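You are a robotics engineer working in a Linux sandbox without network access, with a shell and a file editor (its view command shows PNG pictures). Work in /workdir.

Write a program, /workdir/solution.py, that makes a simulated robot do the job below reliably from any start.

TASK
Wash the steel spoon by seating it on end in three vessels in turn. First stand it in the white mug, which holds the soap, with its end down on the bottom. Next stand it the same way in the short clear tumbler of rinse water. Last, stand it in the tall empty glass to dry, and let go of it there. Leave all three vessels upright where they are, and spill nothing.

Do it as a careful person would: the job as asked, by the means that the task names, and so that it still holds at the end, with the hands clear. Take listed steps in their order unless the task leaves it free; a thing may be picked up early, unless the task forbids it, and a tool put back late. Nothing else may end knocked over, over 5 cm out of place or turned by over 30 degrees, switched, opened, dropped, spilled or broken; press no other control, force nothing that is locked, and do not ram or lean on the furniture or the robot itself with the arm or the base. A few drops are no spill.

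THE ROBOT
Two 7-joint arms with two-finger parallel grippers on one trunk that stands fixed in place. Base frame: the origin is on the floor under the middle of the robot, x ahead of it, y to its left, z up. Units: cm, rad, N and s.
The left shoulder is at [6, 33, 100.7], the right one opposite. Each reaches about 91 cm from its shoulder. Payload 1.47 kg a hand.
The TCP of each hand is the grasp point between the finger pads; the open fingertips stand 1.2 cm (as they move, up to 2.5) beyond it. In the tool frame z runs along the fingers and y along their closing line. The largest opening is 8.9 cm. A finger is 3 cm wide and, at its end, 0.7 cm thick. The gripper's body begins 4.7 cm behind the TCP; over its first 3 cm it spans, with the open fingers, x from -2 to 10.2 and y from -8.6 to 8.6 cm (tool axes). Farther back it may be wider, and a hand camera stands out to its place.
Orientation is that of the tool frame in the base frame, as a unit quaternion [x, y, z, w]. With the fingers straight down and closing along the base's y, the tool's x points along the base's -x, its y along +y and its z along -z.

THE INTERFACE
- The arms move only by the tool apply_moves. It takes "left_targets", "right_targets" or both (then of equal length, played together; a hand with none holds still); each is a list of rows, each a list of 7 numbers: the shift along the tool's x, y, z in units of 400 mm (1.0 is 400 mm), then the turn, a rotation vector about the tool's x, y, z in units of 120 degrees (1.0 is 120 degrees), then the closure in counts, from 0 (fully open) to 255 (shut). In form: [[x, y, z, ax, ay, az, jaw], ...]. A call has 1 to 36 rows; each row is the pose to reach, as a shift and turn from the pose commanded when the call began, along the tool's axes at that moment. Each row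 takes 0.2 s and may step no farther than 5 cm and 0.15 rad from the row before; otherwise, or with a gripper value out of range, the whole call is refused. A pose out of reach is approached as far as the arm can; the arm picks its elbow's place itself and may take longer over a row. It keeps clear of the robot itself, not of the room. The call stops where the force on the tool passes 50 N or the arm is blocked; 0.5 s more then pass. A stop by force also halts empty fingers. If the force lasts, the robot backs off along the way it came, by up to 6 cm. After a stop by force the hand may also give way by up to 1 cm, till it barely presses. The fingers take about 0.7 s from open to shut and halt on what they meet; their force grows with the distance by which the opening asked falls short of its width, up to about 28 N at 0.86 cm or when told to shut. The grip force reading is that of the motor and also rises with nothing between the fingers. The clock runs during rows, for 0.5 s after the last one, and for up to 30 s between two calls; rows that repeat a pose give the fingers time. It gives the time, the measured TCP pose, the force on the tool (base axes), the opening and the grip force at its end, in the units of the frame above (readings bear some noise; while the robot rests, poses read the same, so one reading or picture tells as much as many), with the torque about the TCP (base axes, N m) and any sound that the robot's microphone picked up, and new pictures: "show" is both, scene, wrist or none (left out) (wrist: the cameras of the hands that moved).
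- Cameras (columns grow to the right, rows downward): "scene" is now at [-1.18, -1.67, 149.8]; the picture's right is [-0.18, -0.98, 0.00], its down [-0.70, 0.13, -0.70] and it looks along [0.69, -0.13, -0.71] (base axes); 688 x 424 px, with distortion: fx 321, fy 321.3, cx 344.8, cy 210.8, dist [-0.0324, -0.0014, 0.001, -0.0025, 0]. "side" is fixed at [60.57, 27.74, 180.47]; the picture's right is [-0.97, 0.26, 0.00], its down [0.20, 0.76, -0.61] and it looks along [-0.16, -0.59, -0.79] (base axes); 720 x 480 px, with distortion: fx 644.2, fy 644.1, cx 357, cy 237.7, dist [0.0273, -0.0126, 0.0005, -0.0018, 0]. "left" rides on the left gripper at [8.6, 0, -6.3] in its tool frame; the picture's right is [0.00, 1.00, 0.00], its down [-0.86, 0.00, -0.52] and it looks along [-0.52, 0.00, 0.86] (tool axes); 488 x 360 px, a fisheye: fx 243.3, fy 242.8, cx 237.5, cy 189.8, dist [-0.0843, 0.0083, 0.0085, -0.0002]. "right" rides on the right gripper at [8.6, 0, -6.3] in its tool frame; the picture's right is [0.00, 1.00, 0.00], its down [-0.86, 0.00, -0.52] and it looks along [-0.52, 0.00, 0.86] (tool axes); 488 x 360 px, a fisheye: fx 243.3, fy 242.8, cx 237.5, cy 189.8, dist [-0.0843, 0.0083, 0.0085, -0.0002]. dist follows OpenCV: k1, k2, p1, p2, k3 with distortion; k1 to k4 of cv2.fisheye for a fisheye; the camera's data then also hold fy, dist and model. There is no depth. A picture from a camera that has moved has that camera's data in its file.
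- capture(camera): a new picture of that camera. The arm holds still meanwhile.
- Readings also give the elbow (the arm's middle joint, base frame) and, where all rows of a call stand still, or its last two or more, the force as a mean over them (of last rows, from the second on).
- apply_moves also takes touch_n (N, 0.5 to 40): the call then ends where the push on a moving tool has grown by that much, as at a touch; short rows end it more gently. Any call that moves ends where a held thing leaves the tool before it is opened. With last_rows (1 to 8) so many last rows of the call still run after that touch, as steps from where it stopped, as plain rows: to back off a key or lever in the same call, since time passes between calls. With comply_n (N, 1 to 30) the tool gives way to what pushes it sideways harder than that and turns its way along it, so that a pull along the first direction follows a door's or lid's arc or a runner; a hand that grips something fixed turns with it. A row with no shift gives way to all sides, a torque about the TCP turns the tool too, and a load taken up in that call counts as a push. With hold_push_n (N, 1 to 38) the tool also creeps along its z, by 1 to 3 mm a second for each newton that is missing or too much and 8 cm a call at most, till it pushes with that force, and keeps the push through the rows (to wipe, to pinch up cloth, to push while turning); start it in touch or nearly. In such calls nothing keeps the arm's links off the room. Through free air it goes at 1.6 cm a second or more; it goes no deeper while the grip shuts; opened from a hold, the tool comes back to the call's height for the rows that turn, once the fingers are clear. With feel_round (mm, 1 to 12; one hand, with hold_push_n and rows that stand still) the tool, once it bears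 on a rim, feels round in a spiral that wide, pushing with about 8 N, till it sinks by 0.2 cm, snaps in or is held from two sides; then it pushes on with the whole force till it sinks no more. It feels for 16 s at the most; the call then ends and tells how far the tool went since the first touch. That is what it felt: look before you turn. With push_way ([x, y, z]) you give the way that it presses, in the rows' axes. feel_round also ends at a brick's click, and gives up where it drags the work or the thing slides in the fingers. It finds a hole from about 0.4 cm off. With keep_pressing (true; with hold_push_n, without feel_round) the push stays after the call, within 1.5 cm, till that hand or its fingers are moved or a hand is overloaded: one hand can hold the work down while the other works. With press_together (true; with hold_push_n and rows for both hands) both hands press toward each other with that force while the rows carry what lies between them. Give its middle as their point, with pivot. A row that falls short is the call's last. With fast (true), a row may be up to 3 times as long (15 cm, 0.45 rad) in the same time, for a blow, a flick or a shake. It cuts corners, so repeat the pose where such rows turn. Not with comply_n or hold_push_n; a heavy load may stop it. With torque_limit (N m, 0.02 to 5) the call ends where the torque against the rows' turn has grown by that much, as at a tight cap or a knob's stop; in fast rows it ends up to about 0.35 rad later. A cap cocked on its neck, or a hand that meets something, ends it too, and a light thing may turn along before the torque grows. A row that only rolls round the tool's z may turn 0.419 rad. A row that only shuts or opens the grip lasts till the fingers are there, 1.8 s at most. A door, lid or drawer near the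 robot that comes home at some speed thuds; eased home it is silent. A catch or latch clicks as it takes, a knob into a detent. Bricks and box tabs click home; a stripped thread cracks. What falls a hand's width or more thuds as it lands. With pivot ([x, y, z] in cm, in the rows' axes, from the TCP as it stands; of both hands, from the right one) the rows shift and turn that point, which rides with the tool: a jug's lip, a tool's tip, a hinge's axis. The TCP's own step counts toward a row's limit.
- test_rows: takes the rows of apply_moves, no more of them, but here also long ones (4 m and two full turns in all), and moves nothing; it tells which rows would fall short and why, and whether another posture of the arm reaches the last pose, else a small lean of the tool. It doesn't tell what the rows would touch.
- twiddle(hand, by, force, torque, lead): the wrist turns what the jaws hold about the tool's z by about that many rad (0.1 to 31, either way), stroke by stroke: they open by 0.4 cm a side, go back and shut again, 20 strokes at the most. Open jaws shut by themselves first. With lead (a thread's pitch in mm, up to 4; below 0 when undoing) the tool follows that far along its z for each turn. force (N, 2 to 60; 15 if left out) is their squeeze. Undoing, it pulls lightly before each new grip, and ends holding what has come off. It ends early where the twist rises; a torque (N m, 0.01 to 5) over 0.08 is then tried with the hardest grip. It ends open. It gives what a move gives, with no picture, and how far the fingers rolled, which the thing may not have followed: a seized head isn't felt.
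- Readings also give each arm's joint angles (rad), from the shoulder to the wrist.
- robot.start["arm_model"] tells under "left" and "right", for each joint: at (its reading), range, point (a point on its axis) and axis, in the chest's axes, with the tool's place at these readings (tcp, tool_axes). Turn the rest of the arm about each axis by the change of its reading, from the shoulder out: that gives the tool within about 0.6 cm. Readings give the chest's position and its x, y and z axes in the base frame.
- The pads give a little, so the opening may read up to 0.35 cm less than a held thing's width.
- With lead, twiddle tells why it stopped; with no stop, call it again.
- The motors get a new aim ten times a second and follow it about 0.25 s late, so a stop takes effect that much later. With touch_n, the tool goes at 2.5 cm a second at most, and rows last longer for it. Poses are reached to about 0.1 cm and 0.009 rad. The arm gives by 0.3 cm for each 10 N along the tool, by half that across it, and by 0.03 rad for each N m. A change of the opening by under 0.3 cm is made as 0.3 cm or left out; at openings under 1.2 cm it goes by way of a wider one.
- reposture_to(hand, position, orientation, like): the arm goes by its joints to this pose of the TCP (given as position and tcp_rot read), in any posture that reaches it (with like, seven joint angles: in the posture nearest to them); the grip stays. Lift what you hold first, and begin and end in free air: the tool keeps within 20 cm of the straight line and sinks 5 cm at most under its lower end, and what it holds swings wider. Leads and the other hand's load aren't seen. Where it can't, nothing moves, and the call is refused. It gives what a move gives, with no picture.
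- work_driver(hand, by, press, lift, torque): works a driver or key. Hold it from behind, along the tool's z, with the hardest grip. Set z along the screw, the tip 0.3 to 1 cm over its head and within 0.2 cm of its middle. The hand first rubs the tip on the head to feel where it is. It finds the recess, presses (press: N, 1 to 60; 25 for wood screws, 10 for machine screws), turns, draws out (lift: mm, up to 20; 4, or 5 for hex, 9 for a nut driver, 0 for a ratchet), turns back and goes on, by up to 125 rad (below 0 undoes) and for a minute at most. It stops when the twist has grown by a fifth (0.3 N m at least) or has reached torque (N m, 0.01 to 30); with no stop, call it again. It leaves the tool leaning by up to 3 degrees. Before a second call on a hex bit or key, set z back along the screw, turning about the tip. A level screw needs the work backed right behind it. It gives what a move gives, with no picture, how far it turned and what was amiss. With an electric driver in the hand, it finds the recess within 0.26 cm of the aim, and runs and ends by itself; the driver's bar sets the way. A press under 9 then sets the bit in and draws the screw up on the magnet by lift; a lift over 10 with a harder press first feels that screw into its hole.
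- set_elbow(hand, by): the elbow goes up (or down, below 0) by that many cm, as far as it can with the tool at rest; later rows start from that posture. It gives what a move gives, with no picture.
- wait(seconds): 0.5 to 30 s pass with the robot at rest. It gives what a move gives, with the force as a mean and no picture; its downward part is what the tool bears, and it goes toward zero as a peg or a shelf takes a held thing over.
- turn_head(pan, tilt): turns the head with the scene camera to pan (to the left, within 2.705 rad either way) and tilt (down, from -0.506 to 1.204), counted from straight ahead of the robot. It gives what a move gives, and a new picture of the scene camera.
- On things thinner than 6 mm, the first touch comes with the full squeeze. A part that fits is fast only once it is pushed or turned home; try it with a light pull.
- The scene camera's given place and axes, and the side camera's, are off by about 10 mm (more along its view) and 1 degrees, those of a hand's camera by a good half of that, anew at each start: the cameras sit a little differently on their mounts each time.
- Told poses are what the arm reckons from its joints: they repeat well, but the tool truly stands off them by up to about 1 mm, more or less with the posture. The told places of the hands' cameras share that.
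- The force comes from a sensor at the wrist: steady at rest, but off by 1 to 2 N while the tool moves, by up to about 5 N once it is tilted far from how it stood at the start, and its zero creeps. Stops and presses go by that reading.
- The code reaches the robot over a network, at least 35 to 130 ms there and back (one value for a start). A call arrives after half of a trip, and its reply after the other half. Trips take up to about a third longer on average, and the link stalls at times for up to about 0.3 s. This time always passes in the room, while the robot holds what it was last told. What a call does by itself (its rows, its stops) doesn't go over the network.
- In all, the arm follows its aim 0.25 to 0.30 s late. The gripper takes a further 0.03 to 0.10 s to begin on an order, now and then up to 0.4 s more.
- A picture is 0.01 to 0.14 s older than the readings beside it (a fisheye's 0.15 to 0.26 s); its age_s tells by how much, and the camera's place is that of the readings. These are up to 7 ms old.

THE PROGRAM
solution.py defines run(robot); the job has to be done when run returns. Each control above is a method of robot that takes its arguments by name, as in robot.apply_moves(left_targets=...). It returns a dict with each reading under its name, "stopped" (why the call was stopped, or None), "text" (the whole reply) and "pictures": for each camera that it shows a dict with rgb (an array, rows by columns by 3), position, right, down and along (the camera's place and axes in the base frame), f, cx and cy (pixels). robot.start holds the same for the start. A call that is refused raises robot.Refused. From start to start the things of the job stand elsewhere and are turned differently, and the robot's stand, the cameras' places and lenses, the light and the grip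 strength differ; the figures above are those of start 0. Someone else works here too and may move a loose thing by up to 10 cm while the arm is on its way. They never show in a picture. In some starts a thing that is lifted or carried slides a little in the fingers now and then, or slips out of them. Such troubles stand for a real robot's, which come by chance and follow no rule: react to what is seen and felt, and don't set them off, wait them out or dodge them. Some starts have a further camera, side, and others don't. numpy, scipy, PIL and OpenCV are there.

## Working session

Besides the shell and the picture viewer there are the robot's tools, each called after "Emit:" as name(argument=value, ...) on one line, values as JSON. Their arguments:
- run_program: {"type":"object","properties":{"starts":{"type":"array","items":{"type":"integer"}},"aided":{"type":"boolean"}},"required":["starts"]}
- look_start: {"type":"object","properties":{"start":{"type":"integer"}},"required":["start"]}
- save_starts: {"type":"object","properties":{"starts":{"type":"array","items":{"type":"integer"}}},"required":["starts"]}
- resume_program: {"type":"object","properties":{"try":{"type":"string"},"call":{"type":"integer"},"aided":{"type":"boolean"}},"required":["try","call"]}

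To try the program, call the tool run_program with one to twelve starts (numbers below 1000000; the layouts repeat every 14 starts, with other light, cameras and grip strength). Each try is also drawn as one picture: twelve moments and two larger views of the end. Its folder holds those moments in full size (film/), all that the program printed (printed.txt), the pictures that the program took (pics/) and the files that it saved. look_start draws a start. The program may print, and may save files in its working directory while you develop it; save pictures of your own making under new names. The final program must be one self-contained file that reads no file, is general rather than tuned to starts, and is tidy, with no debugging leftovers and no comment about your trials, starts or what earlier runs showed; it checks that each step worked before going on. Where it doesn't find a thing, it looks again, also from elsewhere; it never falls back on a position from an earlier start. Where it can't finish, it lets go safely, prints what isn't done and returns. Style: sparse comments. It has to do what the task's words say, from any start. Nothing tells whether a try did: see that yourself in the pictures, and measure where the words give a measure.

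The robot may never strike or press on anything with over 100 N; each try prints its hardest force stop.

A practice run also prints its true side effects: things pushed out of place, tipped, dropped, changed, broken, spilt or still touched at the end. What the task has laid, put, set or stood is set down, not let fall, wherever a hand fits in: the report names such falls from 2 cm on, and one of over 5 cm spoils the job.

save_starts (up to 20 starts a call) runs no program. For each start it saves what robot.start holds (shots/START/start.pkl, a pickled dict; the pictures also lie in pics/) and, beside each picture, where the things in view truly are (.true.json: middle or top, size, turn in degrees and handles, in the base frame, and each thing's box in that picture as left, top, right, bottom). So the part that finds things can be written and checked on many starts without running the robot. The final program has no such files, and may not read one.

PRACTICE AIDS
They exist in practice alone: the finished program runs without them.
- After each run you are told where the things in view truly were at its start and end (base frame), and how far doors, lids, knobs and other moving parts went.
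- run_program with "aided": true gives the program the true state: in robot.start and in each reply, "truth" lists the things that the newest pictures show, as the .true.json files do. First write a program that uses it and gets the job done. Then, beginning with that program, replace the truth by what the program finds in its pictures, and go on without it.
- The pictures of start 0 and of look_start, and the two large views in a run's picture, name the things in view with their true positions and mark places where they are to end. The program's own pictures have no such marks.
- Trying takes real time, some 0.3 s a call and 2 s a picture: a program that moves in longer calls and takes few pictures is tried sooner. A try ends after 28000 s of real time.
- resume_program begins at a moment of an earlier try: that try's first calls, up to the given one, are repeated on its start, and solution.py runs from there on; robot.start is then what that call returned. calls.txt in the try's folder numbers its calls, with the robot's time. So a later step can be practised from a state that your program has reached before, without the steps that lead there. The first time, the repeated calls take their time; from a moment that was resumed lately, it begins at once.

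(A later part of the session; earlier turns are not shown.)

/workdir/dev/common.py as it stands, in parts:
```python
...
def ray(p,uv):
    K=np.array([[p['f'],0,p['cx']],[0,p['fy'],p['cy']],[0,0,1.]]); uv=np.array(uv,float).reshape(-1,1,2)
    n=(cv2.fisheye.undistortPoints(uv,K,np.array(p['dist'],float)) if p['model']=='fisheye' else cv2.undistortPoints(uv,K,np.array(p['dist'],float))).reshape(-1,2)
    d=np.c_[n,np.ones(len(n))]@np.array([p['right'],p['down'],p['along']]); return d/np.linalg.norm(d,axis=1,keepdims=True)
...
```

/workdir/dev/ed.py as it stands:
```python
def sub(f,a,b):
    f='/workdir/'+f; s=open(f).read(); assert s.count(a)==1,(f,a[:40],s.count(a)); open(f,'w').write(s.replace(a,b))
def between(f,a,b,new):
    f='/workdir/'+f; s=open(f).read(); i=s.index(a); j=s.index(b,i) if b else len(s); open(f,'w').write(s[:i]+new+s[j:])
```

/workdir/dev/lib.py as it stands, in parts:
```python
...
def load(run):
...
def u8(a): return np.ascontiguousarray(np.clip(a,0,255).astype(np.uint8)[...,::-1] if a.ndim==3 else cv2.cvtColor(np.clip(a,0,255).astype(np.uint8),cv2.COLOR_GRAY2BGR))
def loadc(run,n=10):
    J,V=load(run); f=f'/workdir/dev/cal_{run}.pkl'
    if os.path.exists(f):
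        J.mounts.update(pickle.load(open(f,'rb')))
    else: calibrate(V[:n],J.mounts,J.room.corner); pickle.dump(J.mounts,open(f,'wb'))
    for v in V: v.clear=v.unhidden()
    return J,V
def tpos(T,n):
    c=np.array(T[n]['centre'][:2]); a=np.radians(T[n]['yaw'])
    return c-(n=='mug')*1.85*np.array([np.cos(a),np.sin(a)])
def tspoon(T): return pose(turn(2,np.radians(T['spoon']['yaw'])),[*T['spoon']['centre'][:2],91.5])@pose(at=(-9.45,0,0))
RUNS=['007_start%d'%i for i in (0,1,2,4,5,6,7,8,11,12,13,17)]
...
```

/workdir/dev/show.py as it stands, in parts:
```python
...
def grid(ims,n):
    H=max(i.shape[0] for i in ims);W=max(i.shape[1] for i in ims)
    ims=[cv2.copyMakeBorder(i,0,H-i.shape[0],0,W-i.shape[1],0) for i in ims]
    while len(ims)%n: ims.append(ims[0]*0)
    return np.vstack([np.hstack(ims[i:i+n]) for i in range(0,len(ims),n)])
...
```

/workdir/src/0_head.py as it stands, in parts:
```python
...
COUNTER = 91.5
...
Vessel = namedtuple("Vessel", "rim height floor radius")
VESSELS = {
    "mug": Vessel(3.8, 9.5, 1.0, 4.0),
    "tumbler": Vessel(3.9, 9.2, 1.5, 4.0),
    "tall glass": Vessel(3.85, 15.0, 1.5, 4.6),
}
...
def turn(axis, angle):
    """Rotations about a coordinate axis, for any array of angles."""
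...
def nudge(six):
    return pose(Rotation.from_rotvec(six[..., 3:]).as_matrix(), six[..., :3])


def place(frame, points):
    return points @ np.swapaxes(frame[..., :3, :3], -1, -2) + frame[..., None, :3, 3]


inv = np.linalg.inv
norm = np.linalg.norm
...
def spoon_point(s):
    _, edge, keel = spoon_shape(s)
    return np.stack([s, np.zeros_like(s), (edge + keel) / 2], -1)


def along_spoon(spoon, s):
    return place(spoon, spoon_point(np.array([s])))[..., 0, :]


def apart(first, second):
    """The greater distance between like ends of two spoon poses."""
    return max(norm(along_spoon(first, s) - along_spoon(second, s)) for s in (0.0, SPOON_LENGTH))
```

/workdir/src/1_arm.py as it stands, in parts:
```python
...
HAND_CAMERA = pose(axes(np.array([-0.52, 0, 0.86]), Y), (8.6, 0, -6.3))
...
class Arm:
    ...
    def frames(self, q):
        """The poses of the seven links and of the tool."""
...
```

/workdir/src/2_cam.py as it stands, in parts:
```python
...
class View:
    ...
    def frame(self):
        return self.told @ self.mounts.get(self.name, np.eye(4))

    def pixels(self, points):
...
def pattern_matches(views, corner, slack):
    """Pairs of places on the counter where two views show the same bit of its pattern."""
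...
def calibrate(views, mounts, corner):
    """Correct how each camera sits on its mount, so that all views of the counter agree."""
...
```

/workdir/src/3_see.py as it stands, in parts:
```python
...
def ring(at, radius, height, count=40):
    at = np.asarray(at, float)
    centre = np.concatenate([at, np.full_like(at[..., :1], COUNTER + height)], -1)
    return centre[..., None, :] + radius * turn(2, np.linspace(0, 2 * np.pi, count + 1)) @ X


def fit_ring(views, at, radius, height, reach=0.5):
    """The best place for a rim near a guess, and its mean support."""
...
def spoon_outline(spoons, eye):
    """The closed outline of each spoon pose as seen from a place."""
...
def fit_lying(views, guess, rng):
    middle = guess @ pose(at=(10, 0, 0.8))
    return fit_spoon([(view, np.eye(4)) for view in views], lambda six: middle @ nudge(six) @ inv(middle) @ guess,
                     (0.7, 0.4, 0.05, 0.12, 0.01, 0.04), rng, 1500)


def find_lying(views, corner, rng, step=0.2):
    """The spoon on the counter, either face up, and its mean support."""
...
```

```bash
cd /workdir/dev; python3 - <<'E'
from ed import *
between('src/0_head.py','    "mug": Vessel','}','''    "mug": Vessel(3.8, 9.6, 0.6, 4.0),
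    "tumbler": Vessel(3.9, 9.1, 1.1, 4.0),
    "tall glass": Vessel(3.75, 15.0, 1.1, 4.6),
''')
E
grep -h -A1 "bottom" ../runs/007_start{0,2,4,12,13,17}/out.txt | grep truth | sed 's/.*\] \[/[/' | paste - - -
cat > e15.py <<'E'
from lib import *
import lib; lib.dbg=lambda *a: print(a[1],end=' ')
rng=np.random.default_rng(0)
for run in RUNS:
    J,V=loadc(run)
    for n,tag,k in J.notes:
        W=[v for v in V if n-3<v.n<=n]; T=W[-1].T
        if tag=='lying':
            S0,s0=fit_lying(W,tspoon(T),rng)
            S,sc=find_lying(W,J.room.corner,rng); D=inv(tspoon(T))@S0
            print(run[9:],n,'%.2f %.2f apart %.1f'%(s0,sc,apart(S,S0)),along_spoon(D,9.)-spoon_point(9.),Rotation.from_matrix(D[:3,:3]).as_rotvec())
        if tag=='bottom':
            tip=along_spoon(W[0].tools[k['arm']]@k['spoon'],18.)[:2]; T={t['name']:t for t in J.log[0][2]['truth']}; name=min(VESSELS,key=lambda m:norm(tpos(T,m)-tip)); ve=VESSELS[name]; p=tpos(T,name)
            at,s=fit_ring(W,p,ve.rim,ve.height)
            false=[fit_ring(W,p+(turn(2,rng.uniform(0,7))@X)[:2]*rng.uniform(1.6,10),ve.rim,ve.height)[1] for _ in range(40)]
            print('    ',name,at-p,'%.2f'%s,np.array([fit_ring([v],p,ve.rim,ve.height)[1] for v in W]),'false %.2f'%max(false),'others',np.array([fit_ring(W,tpos(T,m),VESSELS[m].rim,VESSELS[m].height)[1] for m in VESSELS if m!=name]))
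E
python3 e15.py
```

```text
[92.1, 111.1] 0.27	[92.6, 111.6] 0.27	[92.6, 111.6] 0.24
[92.1, 111.1] 0.35	[92.7, 111.6] 0.35	[92.6, 111.6] 0.33
[92.1, 111.1] 0.32	[92.6, 111.6] 0.32	[92.6, 111.6] 0.32
[92.1, 111.1] 0.33	[92.6, 111.6] 0.33	[92.6, 111.6] 0.33
[92.2, 111.1] 0.36	[92.7, 111.6] 0.36	[92.7, 111.6] 0.36
[92.1, 111.1] 0.32	[92.6, 111.6] 0.23	[92.2, 111.6] 0.23
[0.44 0.38 0.24 0.26 0.26 0.29 0.22 0.25] 0 51 0.44 0.44 apart 0.1 [ 0.1   0.04 -0.01] [-0.05  0.    0.  ]
[0.48 0.44 0.23 0.25 0.24 0.13 0.28 0.25] 0 58 0.48 0.48 apart 0.0 [-0.12 -0.01  0.02] [-0.04 -0.    0.  ]
     mug [ 0.35 -0.05] 0.74 [0.  0.7 0.7] false 0.42 others [0.67 0.68]
     tumbler [ 0.45 -0.1 ] 0.54 [0.   0.53 0.61] false 0.17 others [0.68 0.57]
     tall glass [-0.5  -0.35] 0.58 [0.   0.7  0.45] false 0.48 others [0.72 0.53]
[0.32 0.27 0.24 0.25 0.25 0.24 0.28 0.32] 1 47 0.32 0.32 apart 0.0 [ 0.01 -0.11  0.01] [-0.05 -0.   -0.02]
[0.29 0.33 0.33 0.28 0.26 0.27 0.33 0.31] 1 54 0.33 0.33 apart 0.0 [-0.06 -0.14  0.  ] [-0.02 -0.   -0.01]
     mug [0.2 0. ] 0.69 [0.58 0.69 0.57] false 0.34 others [0.65 0.78]
[0.41 0.33 0.37 0.38 0.37 0.39 0.32 0.39] 2 48 0.41 0.41 apart 0.0 [ 0.05  0.03 -0.  ] [ 0. -0. -0.]
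[0.43 0.35 0.42 0.38 0.33 0.41 0.35 0.31] 2 55 0.43 0.43 apart 0.0 [ 0.15  0.01 -0.  ] [-0.01  0.   -0.  ]
     mug [ 0.1 -0.2] 0.74 [0.   0.7  0.72] false 0.21 others [0.51 0.63]
     tumbler [ 0.05 -0.25] 0.56 [0.   0.49 0.58] false 0.23 others [0.7  0.57]
     tall glass [-0.4 -0.3] 0.53 [0.   0.59 0.43] false 0.18 others [0.48 0.47]
[0.41 0.37 0.41 0.37 0.42 0.39 0.28 0.3 ] 4 52 0.41 0.42 apart 57.1 [ 0.14 -0.11  0.  ] [-0.01  0.   -0.  ]
[0.46 0.4  0.44 0.4  0.42 0.38 0.42 0.4 ] 4 59 0.46 0.46 apart 0.0 [ 0.16 -0.2  -0.01] [ 0.    0.   -0.01]
     mug [-0.25 -0.05] 0.31 [0.   0.64 0.16] false 0.29 others [0.61 0.43]
     tumbler [-0.2   0.15] 0.33 [0.25 0.42 0.15] false 0.30 others [0.53 0.63]
     tall glass [ 0.2  -0.45] 0.18 [ 0.    0.66 -0.05] false 0.24 others [0.1  0.58]
[0.41 0.28 0.31 0.24 0.29 0.22 0.34 0.26] 5 48 0.42 0.41 apart 0.1 [ 0.09  0.09 -0.01] [ 0.   -0.01 -0.  ]
[0.43 0.31 0.41 0.31 0.39 0.35 0.45 0.36] 5 55 0.44 0.45 apart 29.1 [-0.03  0.03 -0.04] [-0.13 -0.01 -0.02]
[0.39 0.3  0.24 0.25 0.19 0.25 0.27 0.28] 5 74 0.39 0.39 apart 0.0 [-0.28 -0.02  0.  ] [-0.03  0.   -0.01]
[0.34 0.27 0.26 0.31 0.2  0.2  0.27 0.28] 5 81 0.34 0.34 apart 0.0 [-0.15  0.   -0.02] [ 0.03 -0.    0.  ]
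     mug [ 0.15 -0.1 ] 0.73 [0.68 0.69 0.67] false 0.24 others [0.59 0.66]
     tumbler [ 0.05 -0.25] 0.56 [0.4  0.5  0.64] false 0.15 others [0.79 0.54]
     tall glass [ 0.15 -0.1 ] 0.60 [0.35 0.69 0.49] false 0.12 others [0.66 0.47]
[0.37 0.3  0.29 0.37 0.29 0.34 0.24 0.24] 6 45 0.37 0.37 apart 0.0 [-0.06 -0.1   0.01] [-0.02 -0.   -0.01]
[0.42 0.34 0.34 0.38 0.3  0.39 0.42 0.4 ] 6 52 0.42 0.42 apart 0.0 [-0.15 -0.08 -0.02] [-0.05 -0.   -0.01]
[0.34 0.27 0.32 0.31 0.3  0.24 0.3  0.34] 7 47 0.35 0.34 apart 0.0 [0.11 0.17 0.01] [-0.04 -0.   -0.  ]
[0.45 0.31 0.22 0.25 0.2  0.25 0.25 0.25] 7 54 0.46 0.45 apart 0.1 [-0.06  0.18  0.02] [-0.03 -0.02  0.  ]
     mug [ 0.1  -0.05] 0.68 [0.34 0.61 0.69] false 0.36 others [0.56 0.59]
[0.48 0.37 0.4  0.4  0.36 0.32 0.43 0.45] 8 46 0.48 0.48 apart 0.0 [-0.02 -0.   -0.02] [-0.03 -0.   -0.  ]
[0.48 0.41 0.19 0.17 0.19 0.18 0.29 0.32] 8 53 0.48 0.48 apart 0.0 [ 0.13  0.09 -0.01] [-0.02 -0.    0.  ]
[0.35 0.26 0.17 0.23 0.32 0.35 0.32 0.35] 8 67 0.35 0.35 apart 0.0 [ 0.07  0.01 -0.  ] [-0.02 -0.    0.  ]
[0.42 0.32 0.24 0.28 0.21 0.2  0.25 0.33] 8 74 0.42 0.42 apart 0.1 [ 0.08  0.04 -0.  ] [-0.03 -0.   -0.  ]
     mug [0.   0.05] 0.76 [0.61 0.61 0.75] false 0.33 others [0.54 0.62]
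     tumbler [0.1  0.05] 0.57 [0.32 0.47 0.67] false 0.13 others [0.8  0.46]
     tall glass [-0.65 -0.3 ] 0.47 [0.24 0.57 0.41] false 0.21 others [0.4  0.47]
[0.43 0.46 0.26 0.24 0.21 0.19 0.25 0.25] 11 56 0.43 0.46 apart 0.7 [-0.35 -0.05 -0.03] [ 0.04 -0.    0.  ]
[0.42 0.43 0.27 0.27 0.26 0.24 0.26 0.28] 11 63 0.39 0.43 apart 1.0 [-0.07 -0.07 -0.01] [ 0. -0. -0.]
[0.48 0.35 0.34 0.36 0.29 0.3  0.31 0.32] 12 45 0.48 0.48 apart 0.0 [-0.16  0.05  0.  ] [ 0.03 -0.    0.01]
[0.45 0.3  0.4  0.39 0.37 0.25 0.37 0.28] 12 52 0.45 0.45 apart 0.0 [0.08 0.02 0.  ] [ 0.01 -0.    0.01]
     mug [-0.4  -0.25] 0.65 [0.26 0.74 0.46] false 0.23 others [0.42 0.21]
     tumbler [ 0.05 -0.35] 0.59 [0.   0.69 0.47] false 0.26 others [0.73 0.32]
     tall glass [-0.05 -0.45] 0.37 [0.   0.43 0.37] false 0.22 others [0.6  0.53]
[0.4  0.34 0.42 0.27 0.2  0.24 0.39 0.36] 13 48 0.40 0.42 apart 34.3 [ 0.14  0.07 -0.01] [-0.01 -0.01  0.  ]
[0.44 0.37 0.23 0.27 0.22 0.28 0.4  0.33] 13 55 0.43 0.44 apart 0.0 [ 0.1  -0.02 -0.02] [ 0.03 -0.01  0.  ]
     mug [ 0.2 -0.1] 0.61 [0.06 0.61 0.64] false 0.30 others [0.56 0.55]
     tumbler [ 0.05 -0.15] 0.40 [0.   0.27 0.57] false 0.14 others [0.66 0.51]
     tall glass [0.15 0.55] 0.47 [0.   0.58 0.4 ] false 0.27 others [0.69 0.49]
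[0.47 0.36 0.24 0.23 0.24 0.23 0.17 0.18] 17 50 0.47 0.47 apart 0.0 [ 0.04  0.24 -0.01] [-0.   -0.01 -0.01]
[0.34 0.34 0.51 0.46 0.35 0.32 0.3  0.35] 17 57 0.51 0.51 apart 0.0 [-0.03  0.25 -0.03] [-0.04 -0.   -0.01]
     mug [0.1 0.2] 0.75 [0.   0.72 0.75] false 0.32 others [0.62 0.51]
     tumbler [0.2  0.15] 0.55 [0.   0.54 0.63] false 0.17 others [0.67 0.45]
     tall glass [-0.65  0.45] 0.38 [0.   0.58 0.19] false 0.46 others [0.18 0.48]
```

```bash
cd /workdir/dev; cat > e16.py <<'E'
from lib import *
rng=np.random.default_rng(0); ims=[]
def draw(v,lines):
    im=u8(255*(v.rgb/255)**.7)
    for L in lines:
        for p in v.pixels(L): cv2.circle(im,tuple(p.round().astype(int).tolist()),1,(0,0,255),-1)
    cv2.drawContours(im,cv2.findContours(v.clear.astype(np.uint8),1,1)[0],-1,(0,255,0)); return im
J,V=loadc('007_start4'); T={t['name']:t for t in J.log[0][2]['truth']}
for n,tag,k in J.notes:
    if tag=='bottom': ims.append(draw([v for v in V if v.n==n][0],[ring(tpos(T,m),ve.rim,ve.height) for m,ve in VESSELS.items()]))
for v in V[5:9]: ims.append(draw(v,[ring(tpos(T,m),ve.rim,ve.height) for m,ve in VESSELS.items()]))
J,V=loadc('007_start1')
for v in V:
    if v.n in (45,46,47,53,54): ims.append(draw(v,spoon_outline(tspoon(v.T)[None],v.frame[:3,3]))[:360,:488])
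cv2.imwrite('m0.png',grid(ims,4))
for run in RUNS:
    M=pickle.load(open(f'cal_{run}.pkl','rb')); print(run[9:],*[f'{M[h][:3,3]}{np.degrees(Rotation.from_matrix(M[h][:3,:3]).as_rotvec())}' for h in ('left','right')])
E
python3 e16.py
```

```text
0 [-0.48  0.23 -0.57][ 0.13  0.5  -0.35] [-0.21 -0.17  0.47][-0.03 -0.19  0.34]
1 [ 0.22  0.05 -0.79][ 0.02 -0.12  0.65] [ 0.15 -0.42  0.05][ 0.15 -0.01  0.21]
2 [-0.32 -0.39 -0.51][-0.53  0.33 -0.15] [-0.61  0.24 -0.22][-0.77  0.19 -0.29]
4 [ 0.02 -0.36  0.11][-0.54 -0.15 -0.21] [-0.28  0.53  1.06][ 0.19  0.33 -0.03]
5 [-0.65  0.7   0.41][-0.24  0.04  0.17] [ 0.15  0.26 -0.55][ 0.   -0.15  0.02]
6 [0.27 0.1  0.24][ 0.05 -0.33  0.15] [-0.15 -0.35  1.09][-0.2   0.71 -0.01]
7 [ 0.09  0.2  -0.02][-0.28 -0.03  0.5 ] [-0.53  0.05  0.57][-0.12  0.53 -0.02]
8 [ 0.16 -0.38 -0.45][ 0.19 -0.48  0.52] [ 0.61 -0.11 -0.07][-0.4  -0.38 -0.06]
11 [ 1.12 -0.38  0.4 ][ 0.23 -0.28  0.2 ] [ 0.15 -0.59  0.04][-0.35  0.55 -0.44]
12 [-0.5  -0.04  0.2 ][-0.04  0.54  0.21] [-0.71  0.13 -0.18][-0.05  0.25 -0.51]
13 [-0.77  0.01  0.02][-0.15  0.32 -0.49] [-0.21 -0.53 -0.17][-0.5  -0.08  0.34]
17 [ 0.08  0.02 -0.29][-0.16  0.6   0.06] [ 0.23 -0.2  -0.68][-0.23  0.12 -0.48]
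```

View /workdir/dev/m0.png

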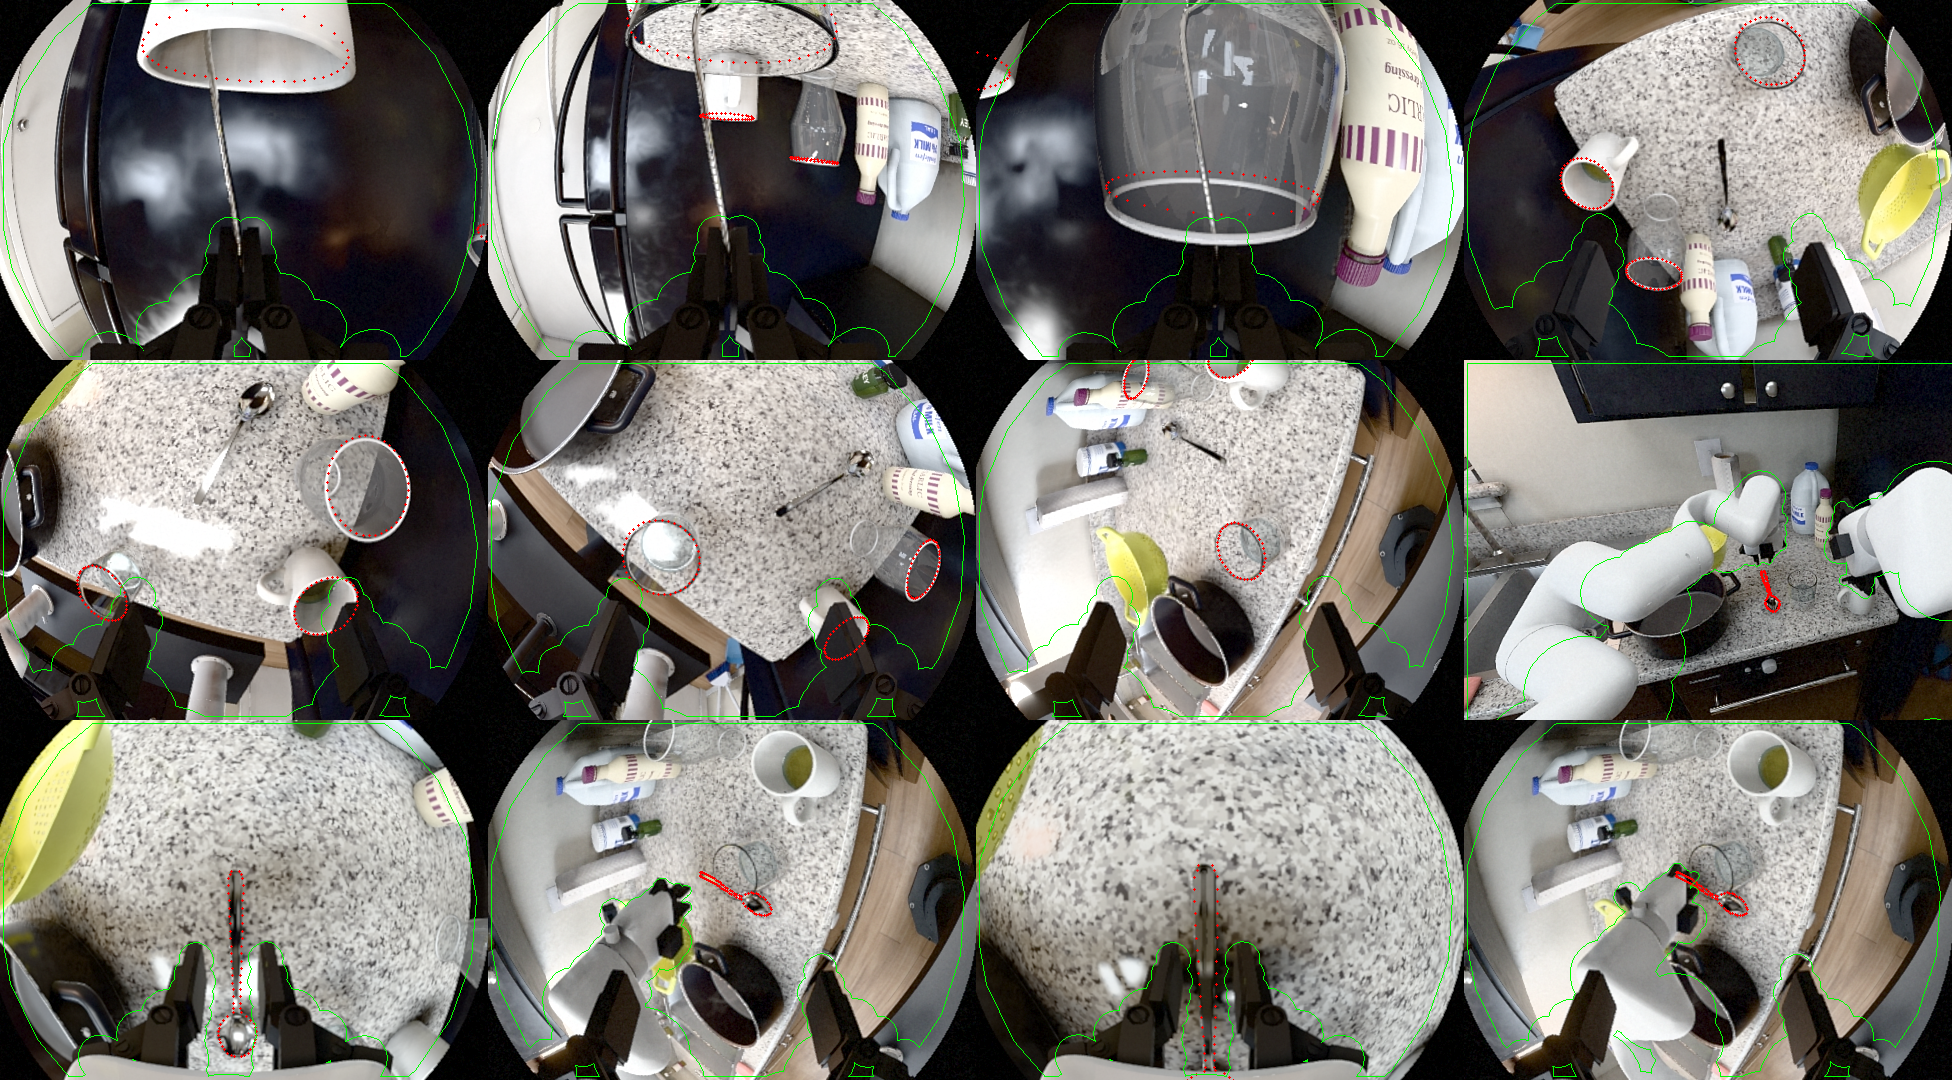

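```bash
cd /workdir/dev; cat > e17.py <<'E'
from lib import *
import lib
ls=lib.least_squares
def spy(*a,**k):
    global RES; RES=ls(*a,**k); return RES
lib.least_squares=spy
def show(M): return ' '.join(f'{M[h][:3,3]}{np.degrees(Rotation.from_matrix(M[h][:3,:3]).as_rotvec())}' for h in ('left','right'))
ims=[]
for run in ('007_start4','007_start12','007_start0','007_start17'):
    J,V=load(run)
    for W in (V[:10],V[:10]+[v for v in V[13:] if v.name!='scene'][::3]):
        J.mounts.clear(); r=calibrate(W,J.mounts,J.room.corner); sd=np.sqrt(np.diag(inv(RES.jac.T@RES.jac)))[:12]*([.6]*3+[.69]*3+[.6]*3+[.69]*3)*.6
        print(run[9:],len(W),len(RES.fun)//2,'%.3f'%r,show(J.mounts),'\n     sd',sd)
    print([(v.name[0],place(inv(J.room.corner),v.frame[None,:3,3])[0].round().tolist()) for v in V[:9]])
E
time python3 e17.py
```

```text
4 10 1531 0.097 [ 0.02 -0.36  0.11][-0.54 -0.15 -0.21] [-0.28  0.53  1.06][ 0.19  0.33 -0.03] 
     sd [0.02 0.01 0.01 0.02 0.02 0.02 0.02 0.02 0.02 0.03 0.03 0.03]
4 20 2742 0.083 [ 0.08 -0.4   0.17][-0.56 -0.2  -0.27] [-0.37  0.52  1.1 ][0.19 0.49 0.01] 
     sd [0.01 0.01 0.   0.01 0.01 0.01 0.02 0.02 0.01 0.02 0.02 0.02]
[('l', [5.0, 31.0, 36.0]), ('l', [27.0, 32.0, 34.0]), ('l', [8.0, 16.0, 32.0]), ('l', [13.0, 46.0, 33.0]), ('l', [3.0, 55.0, 33.0]), ('r', [5.0, 22.0, 33.0]), ('r', [26.0, 17.0, 31.0]), ('r', [16.0, 32.0, 31.0]), ('r', [-6.0, 13.0, 32.0])]
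12 10 1366 0.049 [-0.5  -0.04  0.2 ][-0.04  0.54  0.21] [-0.71  0.13 -0.18][-0.05  0.25 -0.51] 
     sd [0.02 0.01 0.01 0.02 0.02 0.02 0.01 0.01 0.01 0.02 0.02 0.02]
12 20 2977 0.053 [-0.31  0.09  0.22][0.11 0.32 0.25] [-0.68  0.06 -0.22][-0.16  0.2  -0.5 ] 
     sd [0.01 0.01 0.01 0.01 0.01 0.01 0.01 0.01 0.01 0.01 0.01 0.01]
[('l', [5.0, 30.0, 37.0]), ('l', [23.0, 37.0, 34.0]), ('l', [7.0, 20.0, 34.0]), ('l', [14.0, 46.0, 34.0]), ('l', [3.0, 55.0, 34.0]), ('r', [5.0, 19.0, 34.0]), ('r', [27.0, 17.0, 32.0]), ('r', [14.0, 35.0, 32.0]), ('r', [-6.0, 12.0, 33.0])]
0 10 1404 0.041 [-0.48  0.23 -0.57][ 0.13  0.5  -0.35] [-0.21 -0.17  0.47][-0.03 -0.19  0.34] 
     sd [0.01 0.01 0.01 0.02 0.02 0.01 0.01 0.01 0.01 0.02 0.02 0.01]
0 20 2721 0.050 [-0.41  0.11 -0.56][ 0.04  0.41 -0.26] [-0.27 -0.05  0.5 ][ 0.14 -0.12  0.34] 
     sd [0.01 0.01 0.   0.01 0.01 0.01 0.01 0.01 0.01 0.02 0.01 0.01]
[('l', [5.0, 31.0, 36.0]), ('l', [22.0, 37.0, 35.0]), ('l', [8.0, 21.0, 34.0]), ('l', [13.0, 46.0, 35.0]), ('l', [2.0, 55.0, 33.0]), ('r', [5.0, 20.0, 34.0]), ('r', [26.0, 17.0, 31.0]), ('r', [14.0, 34.0, 32.0]), ('r', [-7.0, 12.0, 32.0])]
17 10 1393 0.042 [ 0.08  0.02 -0.29][-0.16  0.6   0.06] [ 0.23 -0.2  -0.68][-0.23  0.12 -0.48] 
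     sd [0.01 0.01 0.01 0.02 0.01 0.01 0.02 0.01 0.01 0.02 0.02 0.01]
17 22 3330 0.048 [ 0.02 -0.01 -0.28][-0.2   0.65  0.12] [ 0.17 -0.22 -0.7 ][-0.29  0.2  -0.49] 
     sd [0.01 0.01 0.   0.01 0.01 0.01 0.01 0.01 0.01 0.01 0.01 0.01]
[('l', [4.0, 30.0, 36.0]), ('l', [21.0, 33.0, 32.0]), ('l', [10.0, 15.0, 32.0]), ('l', [13.0, 47.0, 34.0]), ('l', [2.0, 55.0, 31.0]), ('r', [4.0, 20.0, 35.0]), ('r', [11.0, 18.0, 32.0]), ('r', [1.0, 24.0, 36.0]), ('r', [-8.0, 12.0, 32.0])]
real	0m26.960s
user	0m30.271s
sys	0m0.610s
```

```bash
cd /workdir/dev; cat > e18.py <<'E'
from lib import *
def warp(r,e):
    rad=np.hypot(r[...,0],r[...,1]); w=r[...,:2]*(np.arctan2(rad,r[...,2])/rad)[...,None]
    w=w*(1+e[...,6:7]+e[...,9:10]*(w*w).sum(-1,keepdims=True))+e[...,7:9]; t=norm(w,axis=-1,keepdims=True)
    return np.concatenate([w*np.sin(t)/t,np.cos(t)],-1)
for run in ('007_start4','007_start12','007_start6','007_start11','007_start0'):
    J,V=loadc(run); views=V[:9]; names=['left','right']; camera=np.array([names.index(v.name) for v in views]); told=np.array([v.told for v in views])
    m=list(pattern_matches(views,J.room.corner,2)); which=np.array([x[:2] for x in m]); rays=place(inv(np.array([v.frame for v in views]))[which],np.array([x[2:] for x in m])[...,None,:])[...,0,:]
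    for extra in ([0,0,0,0],[.02,0,0,0],[.02,.02,.02,0],[.02,.02,.02,.02]):
        doubt=np.array([.6]*3+[.012]*3+extra)
        def mis(x):
            e=(x.reshape(2,10)*doubt)[camera]; F=(told@nudge(e[:,:6]))[which]; eye=F[...,:3,3]; ray=place(F,warp(rays,e[which])[...,None,:])[...,0,:]-eye
            hit=eye[...,:2]+ray[...,:2]*(COUNTER-eye[...,2:])/ray[...,2:]; return np.r_[(hit[:,0]-hit[:,1]).ravel()/.12,.5*x]
        r=least_squares(mis,least_squares(mis,np.zeros(20),loss='soft_l1').x,loss='cauchy')
        print(run[9:],'%.3f'%(.12*np.median(abs(r.fun))),*(r.x.reshape(2,10)*doubt*[1,1,1,57,57,57,100,243,243,100]))
E
time python3 e18.py
```

```text
4 0.105 [ 0.02 -0.35  0.12 -0.52 -0.16 -0.21 -0.    0.   -0.   -0.  ] [-0.28  0.51  1.03  0.17  0.31  0.01  0.    0.    0.    0.  ]
4 0.114 [-0.01 -0.31  0.01 -0.48 -0.13 -0.21 -0.21  0.    0.    0.  ] [-0.36  0.49  0.09  0.13  0.46  0.   -2.2   0.    0.    0.  ]
4 0.101 [-0.01 -0.21 -0.12 -1.31 -0.48 -0.21 -0.51  1.43 -3.99 -0.  ] [ -0.46   0.84  -0.31  -1.94  -1.2    0.01  -2.81   7.33 -10.33   0.  ]
4 0.103 [-0.02 -0.21 -0.1  -1.33 -0.46 -0.2  -0.39  1.45 -4.11 -0.13] [ -0.49   0.87  -0.4   -1.83  -1.06   0.    -2.67   6.93 -10.07  -1.35]
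12 0.051 [-0.5  -0.04  0.2  -0.04  0.53  0.21  0.   -0.    0.   -0.  ] [-0.71  0.13 -0.18 -0.04  0.25 -0.49  0.    0.    0.    0.  ]
12 0.052 [-0.51 -0.04  0.27 -0.04  0.55  0.21  0.15  0.    0.   -0.  ] [-0.71  0.15 -0.38 -0.02  0.24 -0.5  -0.47  0.    0.    0.  ]
12 0.051 [-0.53 -0.05  0.29  0.13  0.38  0.2   0.2   0.8   0.78 -0.  ] [-0.73  0.2  -0.43 -0.36  0.03 -0.52 -0.58  1.04 -1.68  0.  ]
12 0.051 [-0.51 -0.06  0.19  0.01  0.35  0.19 -0.18  0.83  0.33  0.38] [-0.73  0.18 -0.39 -0.33  0.04 -0.52 -0.59  0.99 -1.47  0.16]
6 0.043 [ 0.28  0.1   0.24  0.04 -0.34  0.15 -0.    0.   -0.    0.  ] [-0.15 -0.35  1.1  -0.2   0.7   0.01  0.    0.    0.    0.  ]
6 0.042 [ 0.28  0.13  0.19  0.08 -0.34  0.13 -0.15  0.    0.    0.  ] [-0.16 -0.29  0.54 -0.11  0.7  -0.02 -1.41  0.    0.    0.  ]
6 0.038 [ 0.28  0.15  0.13 -0.03 -0.36  0.11 -0.28  0.11 -0.61  0.  ] [-0.21 -0.2   0.45 -0.91  0.12 -0.07 -1.57  2.71 -3.72  0.  ]
6 0.038 [ 0.28  0.15  0.1  -0.03 -0.36  0.12 -0.38  0.12 -0.62  0.1 ] [-0.21 -0.2   0.45 -0.9   0.13 -0.06 -1.57  2.68 -3.72 -0.01]
11 0.074 [ 1.13 -0.37  0.41  0.25 -0.29  0.19  0.    0.    0.   -0.  ] [ 0.15 -0.6   0.04 -0.36  0.55 -0.44  0.    0.    0.    0.  ]
11 0.075 [ 1.11 -0.38  0.57  0.23 -0.26  0.19  0.35 -0.   -0.   -0.  ] [ 0.15 -0.59 -0.07 -0.35  0.55 -0.44 -0.26  0.    0.    0.  ]
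11 0.075 [ 1.15 -0.43  0.6   1.04  0.19  0.27  0.45 -2.09  3.72 -0.  ] [ 0.17 -0.62 -0.06 -0.22  0.66 -0.42 -0.21 -0.6   0.72  0.  ]
11 0.071 [ 1.13 -0.47  0.51  0.9   0.06  0.24  0.05 -1.53  3.32  0.52] [ 0.15 -0.69  0.07 -0.19  0.62 -0.45 -0.24 -0.26  1.24  0.74]
0 0.043 [-0.48  0.23 -0.58  0.13  0.5  -0.34 -0.    0.    0.   -0.  ] [-0.21 -0.17  0.47 -0.03 -0.19  0.34  0.    0.    0.    0.  ]
0 0.042 [-0.49  0.21 -0.41  0.1   0.51 -0.35  0.36  0.    0.    0.  ] [-0.22 -0.14  0.2  -0.   -0.19  0.33 -0.63  0.    0.    0.  ]
0 0.041 [-0.49  0.18 -0.38  0.44  0.51 -0.34  0.41  0.03  1.57 -0.  ] [-0.23 -0.11  0.17 -0.26 -0.38  0.31 -0.68  0.89 -1.25  0.  ]
0 0.038 [-0.52  0.12 -0.65  0.37  0.42 -0.38 -0.39  0.59  1.63  0.74] [-0.23 -0.14  0.2  -0.25 -0.35  0.28 -0.75  0.81 -1.01  0.28]
real	0m22.922s
user	0m27.005s
sys	0m0.690s
```

```bash
cd /workdir/dev; cat > e19.py <<'E'
from lib import *
for run in ('007_start4','007_start11'):
    J,V=loadc(run); views=V[:9]; told=np.array([v.frame for v in views])
    m=list(pattern_matches(views,J.room.corner,2)); which=np.array([x[:2] for x in m]); P=np.array([x[2:] for x in m]); rays=place(inv(told)[which],P[...,None,:])
    doubt=np.array([.15]*3+[.003]*3)
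    def mis(x):
        F=(told@nudge(x.reshape(-1,6)*doubt))[which]; eye=F[...,:3,3]; ray=place(F,rays)[...,0,:]-eye
        hit=eye[...,:2]+ray[...,:2]*(COUNTER-eye[...,2:])/ray[...,2:]; return np.r_[(hit[:,0]-hit[:,1]).ravel()/.12,.5*x]
    r=least_squares(mis,least_squares(mis,np.zeros(54),loss='soft_l1').x,loss='cauchy'); print(run,'%.3f'%(.12*np.median(abs(r.fun))))
    for i,v in enumerate(views):
        k=(which==i).any(1); print(v.n,v.name,k.sum(),'%.2f'%np.median(norm(P[k,0]-P[k,1],axis=1)),r.x.reshape(-1,6)[i]*doubt*[1,1,1,57,57,57],v.lens['age_s'],(inv(v.tools[v.name])@v.told)[:3,3])
E
python3 e19.py; grep -n "REFUSED" ../runs/007_start4/out.txt; sed -n 30,42p ../runs/007_start4/calls.txt
```

```text
007_start4 0.015
4 left 334 0.16 [ 0.19  0.02  0.25  0.09  0.07 -0.01] 0.238 [ 8.67 -0.04 -6.23]
8 left 294 0.13 [ 0.08  0.02  0.24 -0.22  0.04 -0.04] 0.23 [ 8.64  0.02 -6.2 ]
11 left 296 0.12 [ 0.07  0.11  0.25 -0.05 -0.01 -0.  ] 0.207 [ 8.7   0.04 -6.23]
15 left 267 0.14 [ 0.14 -0.02  0.22 -0.09 -0.15  0.01] 0.215 [ 8.62  0.1  -6.23]
19 left 227 0.19 [ 0.04 -0.16  0.12 -0.09 -0.13 -0.15] 0.227 [ 8.54  0.01 -6.24]
22 right 315 0.30 [ 0.2  -0.88 -0.27 -0.74 -0.39 -0.15] 0.184 [ 8.53  0.05 -6.31]
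28 right 230 0.19 [ 0.08 -0.4   0.03 -1.11 -0.44 -0.11] 0.196 [ 8.72  0.01 -6.37]
31 right 277 0.22 [ 0.13 -0.59 -0.1  -1.35 -0.63 -0.2 ] 0.199 [ 8.71  0.04 -6.33]
36 right 264 0.41 [ 0.36 -0.6  -0.16 -0.97  0.03  0.1 ] 0.201 [ 8.64 -0.1  -6.27]
007_start11 0.020
4 left 326 0.23 [-0.28  0.08  0.02  0.15  0.33 -0.02] 0.181 [ 8.58  0.13 -6.25]
7 left 266 0.20 [0.11 0.08 0.14 0.04 0.33 0.02] 0.208 [ 8.49  0.04 -6.31]
10 left 268 0.11 [-0.04  0.06  0.05  0.07  0.31 -0.  ] 0.178 [ 8.54  0.08 -6.32]
13 left 235 0.11 [0.04 0.08 0.05 0.18 0.19 0.03] 0.19 [ 8.52  0.08 -6.27]
16 left 253 0.13 [-0.04 -0.01  0.26  0.05  0.23 -0.04] 0.189 [ 8.56  0.09 -6.36]
21 right 332 0.11 [-0.11  0.15  0.18  0.5   0.23  0.08] 0.238 [ 8.66 -0.05 -6.35]
26 right 247 0.12 [-0.18  0.25  0.22  0.29  0.12 -0.06] 0.235 [ 8.57  0.04 -6.35]
29 right 298 0.12 [-0.2   0.21  0.12  0.44  0.06 -0.02] 0.253 [ 8.55 -0.04 -6.32]
37 right 261 0.15 [-0.1   0.27  0.03  0.12  0.22  0.12] 0.244 [ 8.7   0.01 -6.39]
2:REFUSED 34 reposture_to it found no way there; nothing moved
30 39.6 s wait
31 39.7 s capture
32 41.7 s reposture_to
33 43.3 s reposture_to
34 49.1 s apply_moves
35 50.3 s wait
36 50.4 s capture
37 50.5 s capture
38 54.4 s capture
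39 54.5 s capture
40 54.7 s capture
41 61.5 s reposture_to
42 62.5 s reposture_to
```

```bash
cd /workdir/dev; cat > e19.py <<'E'
from lib import *
for run in ('007_start4','007_start11','007_start6','007_start12'):
    J,V=loadc(run); views=V[:9]; told=np.array([v.told for v in views]); cam=np.array([v.name=='right' for v in views])*1
    Q=[np.array([r for _,_,r in J.log[:v.n] if 'left_position' in r][-1][v.name+'_joint angles']) for v in views]
    m=list(pattern_matches(views,J.room.corner,2)); which=np.array([x[:2] for x in m]); P=np.array([x[2:] for x in m]); rays=place(inv(np.array([v.frame for v in views]))[which],P[...,None,:])
    def mis(F):
        F=F[which]; eye=F[...,:3,3]; ray=place(F,rays)[...,0,:]-eye
        hit=eye[...,:2]+ray[...,:2]*(COUNTER-eye[...,2:])/ray[...,2:]; return (hit[:,0]-hit[:,1]).ravel()/.12
    d0=np.array([.6]*3+[.012]*3); M=lambda x:nudge(x[:12].reshape(2,6)*d0)[cam]
    def A(x): return np.r_[mis(told@M(x)@nudge(x[12:].reshape(-1,6)*([.1]*3+[.003]*3))),.5*x]
    def B(x): return np.r_[mis(np.array([J.arms[v.name].frames(q+.002*x[12:].reshape(2,7)[c])[7]@inv(J.arms[v.name].frames(q)[7]) for v,q,c in zip(views,Q,cam)])@told@M(x)),.5*x]
    for f,n in ((A,66),(B,26)):
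        r=least_squares(f,least_squares(f,np.zeros(n),loss='soft_l1').x,loss='cauchy'); print(run,'%.3f'%(.12*np.median(abs(r.fun))),*(r.x[:12].reshape(2,6)*d0*[1,1,1,57,57,57]),r.x[12:] if n==26 else r.x[12:].reshape(-1,6).std(0))
    print(np.array([np.degrees(Rotation.from_matrix((inv(v.tools[v.name]@HAND_CAMERA)@v.told)[:3,:3]).as_rotvec()) for v in views]).std(0))
E
time python3 e19.py
```

```text
007_start4 0.014 [ 0.06 -0.5   0.86 -0.57 -0.14 -0.42] [-0.04 -0.26  1.42 -0.91 -0.01 -0.31] [1.42 1.4  0.51 0.92 1.04 0.55]
007_start4 0.019 [ 0.15 -0.32  0.13 -0.48 -0.27 -0.19] [-0.06 -0.08  0.67 -0.84  0.02 -0.1 ] [-1.46  0.64  0.17 -0.72 -0.15  0.86  0.05 -1.11  0.62  1.8   0.12  0.24  1.72 -0.07]
[0.08 0.06 0.07]
007_start11 0.000 [ 0.49 -4.34 36.87 -0.82  0.23 -0.1 ] [ 1.62 -7.99 32.21  0.28  0.45 -2.33] [53.7  59.1  50.42  0.    0.    0.  ]
007_start11 0.020 [ 1.01  0.06  0.5   0.31 -0.07  0.25] [ 0.15 -0.35  0.25  0.1   0.51  0.07] [ 0.87 -0.01  0.12 -0.12  0.54  0.31 -0.13  2.26  0.82 -0.06 -1.55  0.01  1.   -0.04]
[0.06 0.05 0.05]
007_start6 0.000 [ -4.28 -14.83  37.22   0.03   4.43  -1.93] [ 2.58 -1.8  35.75 -0.77  0.17  0.28] [86.78 62.1  46.8   0.    0.    0.  ]
007_start6 0.021 [ 0.32  0.11  0.35  0.11 -0.34  0.03] [ 0.03 -0.37  0.94 -0.4   0.38 -0.12] [ 1.38 -0.3   0.03  0.09 -0.15  0.24 -0.17 -1.56  0.97  1.   -0.01 -0.36  1.63  0.01]
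[0.06 0.04 0.04]
007_start12 0.000 [ 1.3  -3.05 37.01 -0.61  0.19  0.  ] [ 1.47 -8.45 31.67 -0.11 -0.25 -0.57] [58.68 58.17 52.23  0.    0.    0.  ]
007_start12 0.024 [-0.2  -0.08  0.21  0.07  0.36  0.27] [-0.57  0.1  -0.18 -0.09  0.03 -0.54] [-0.28 -0.07 -1.63  0.19  0.26  0.17 -0.11  1.35 -0.68 -0.24  0.43  0.02  0.42 -0.3 ]
[0.08 0.09 0.07]
real	0m22.711s
user	0m29.362s
sys	0m0.721s
```

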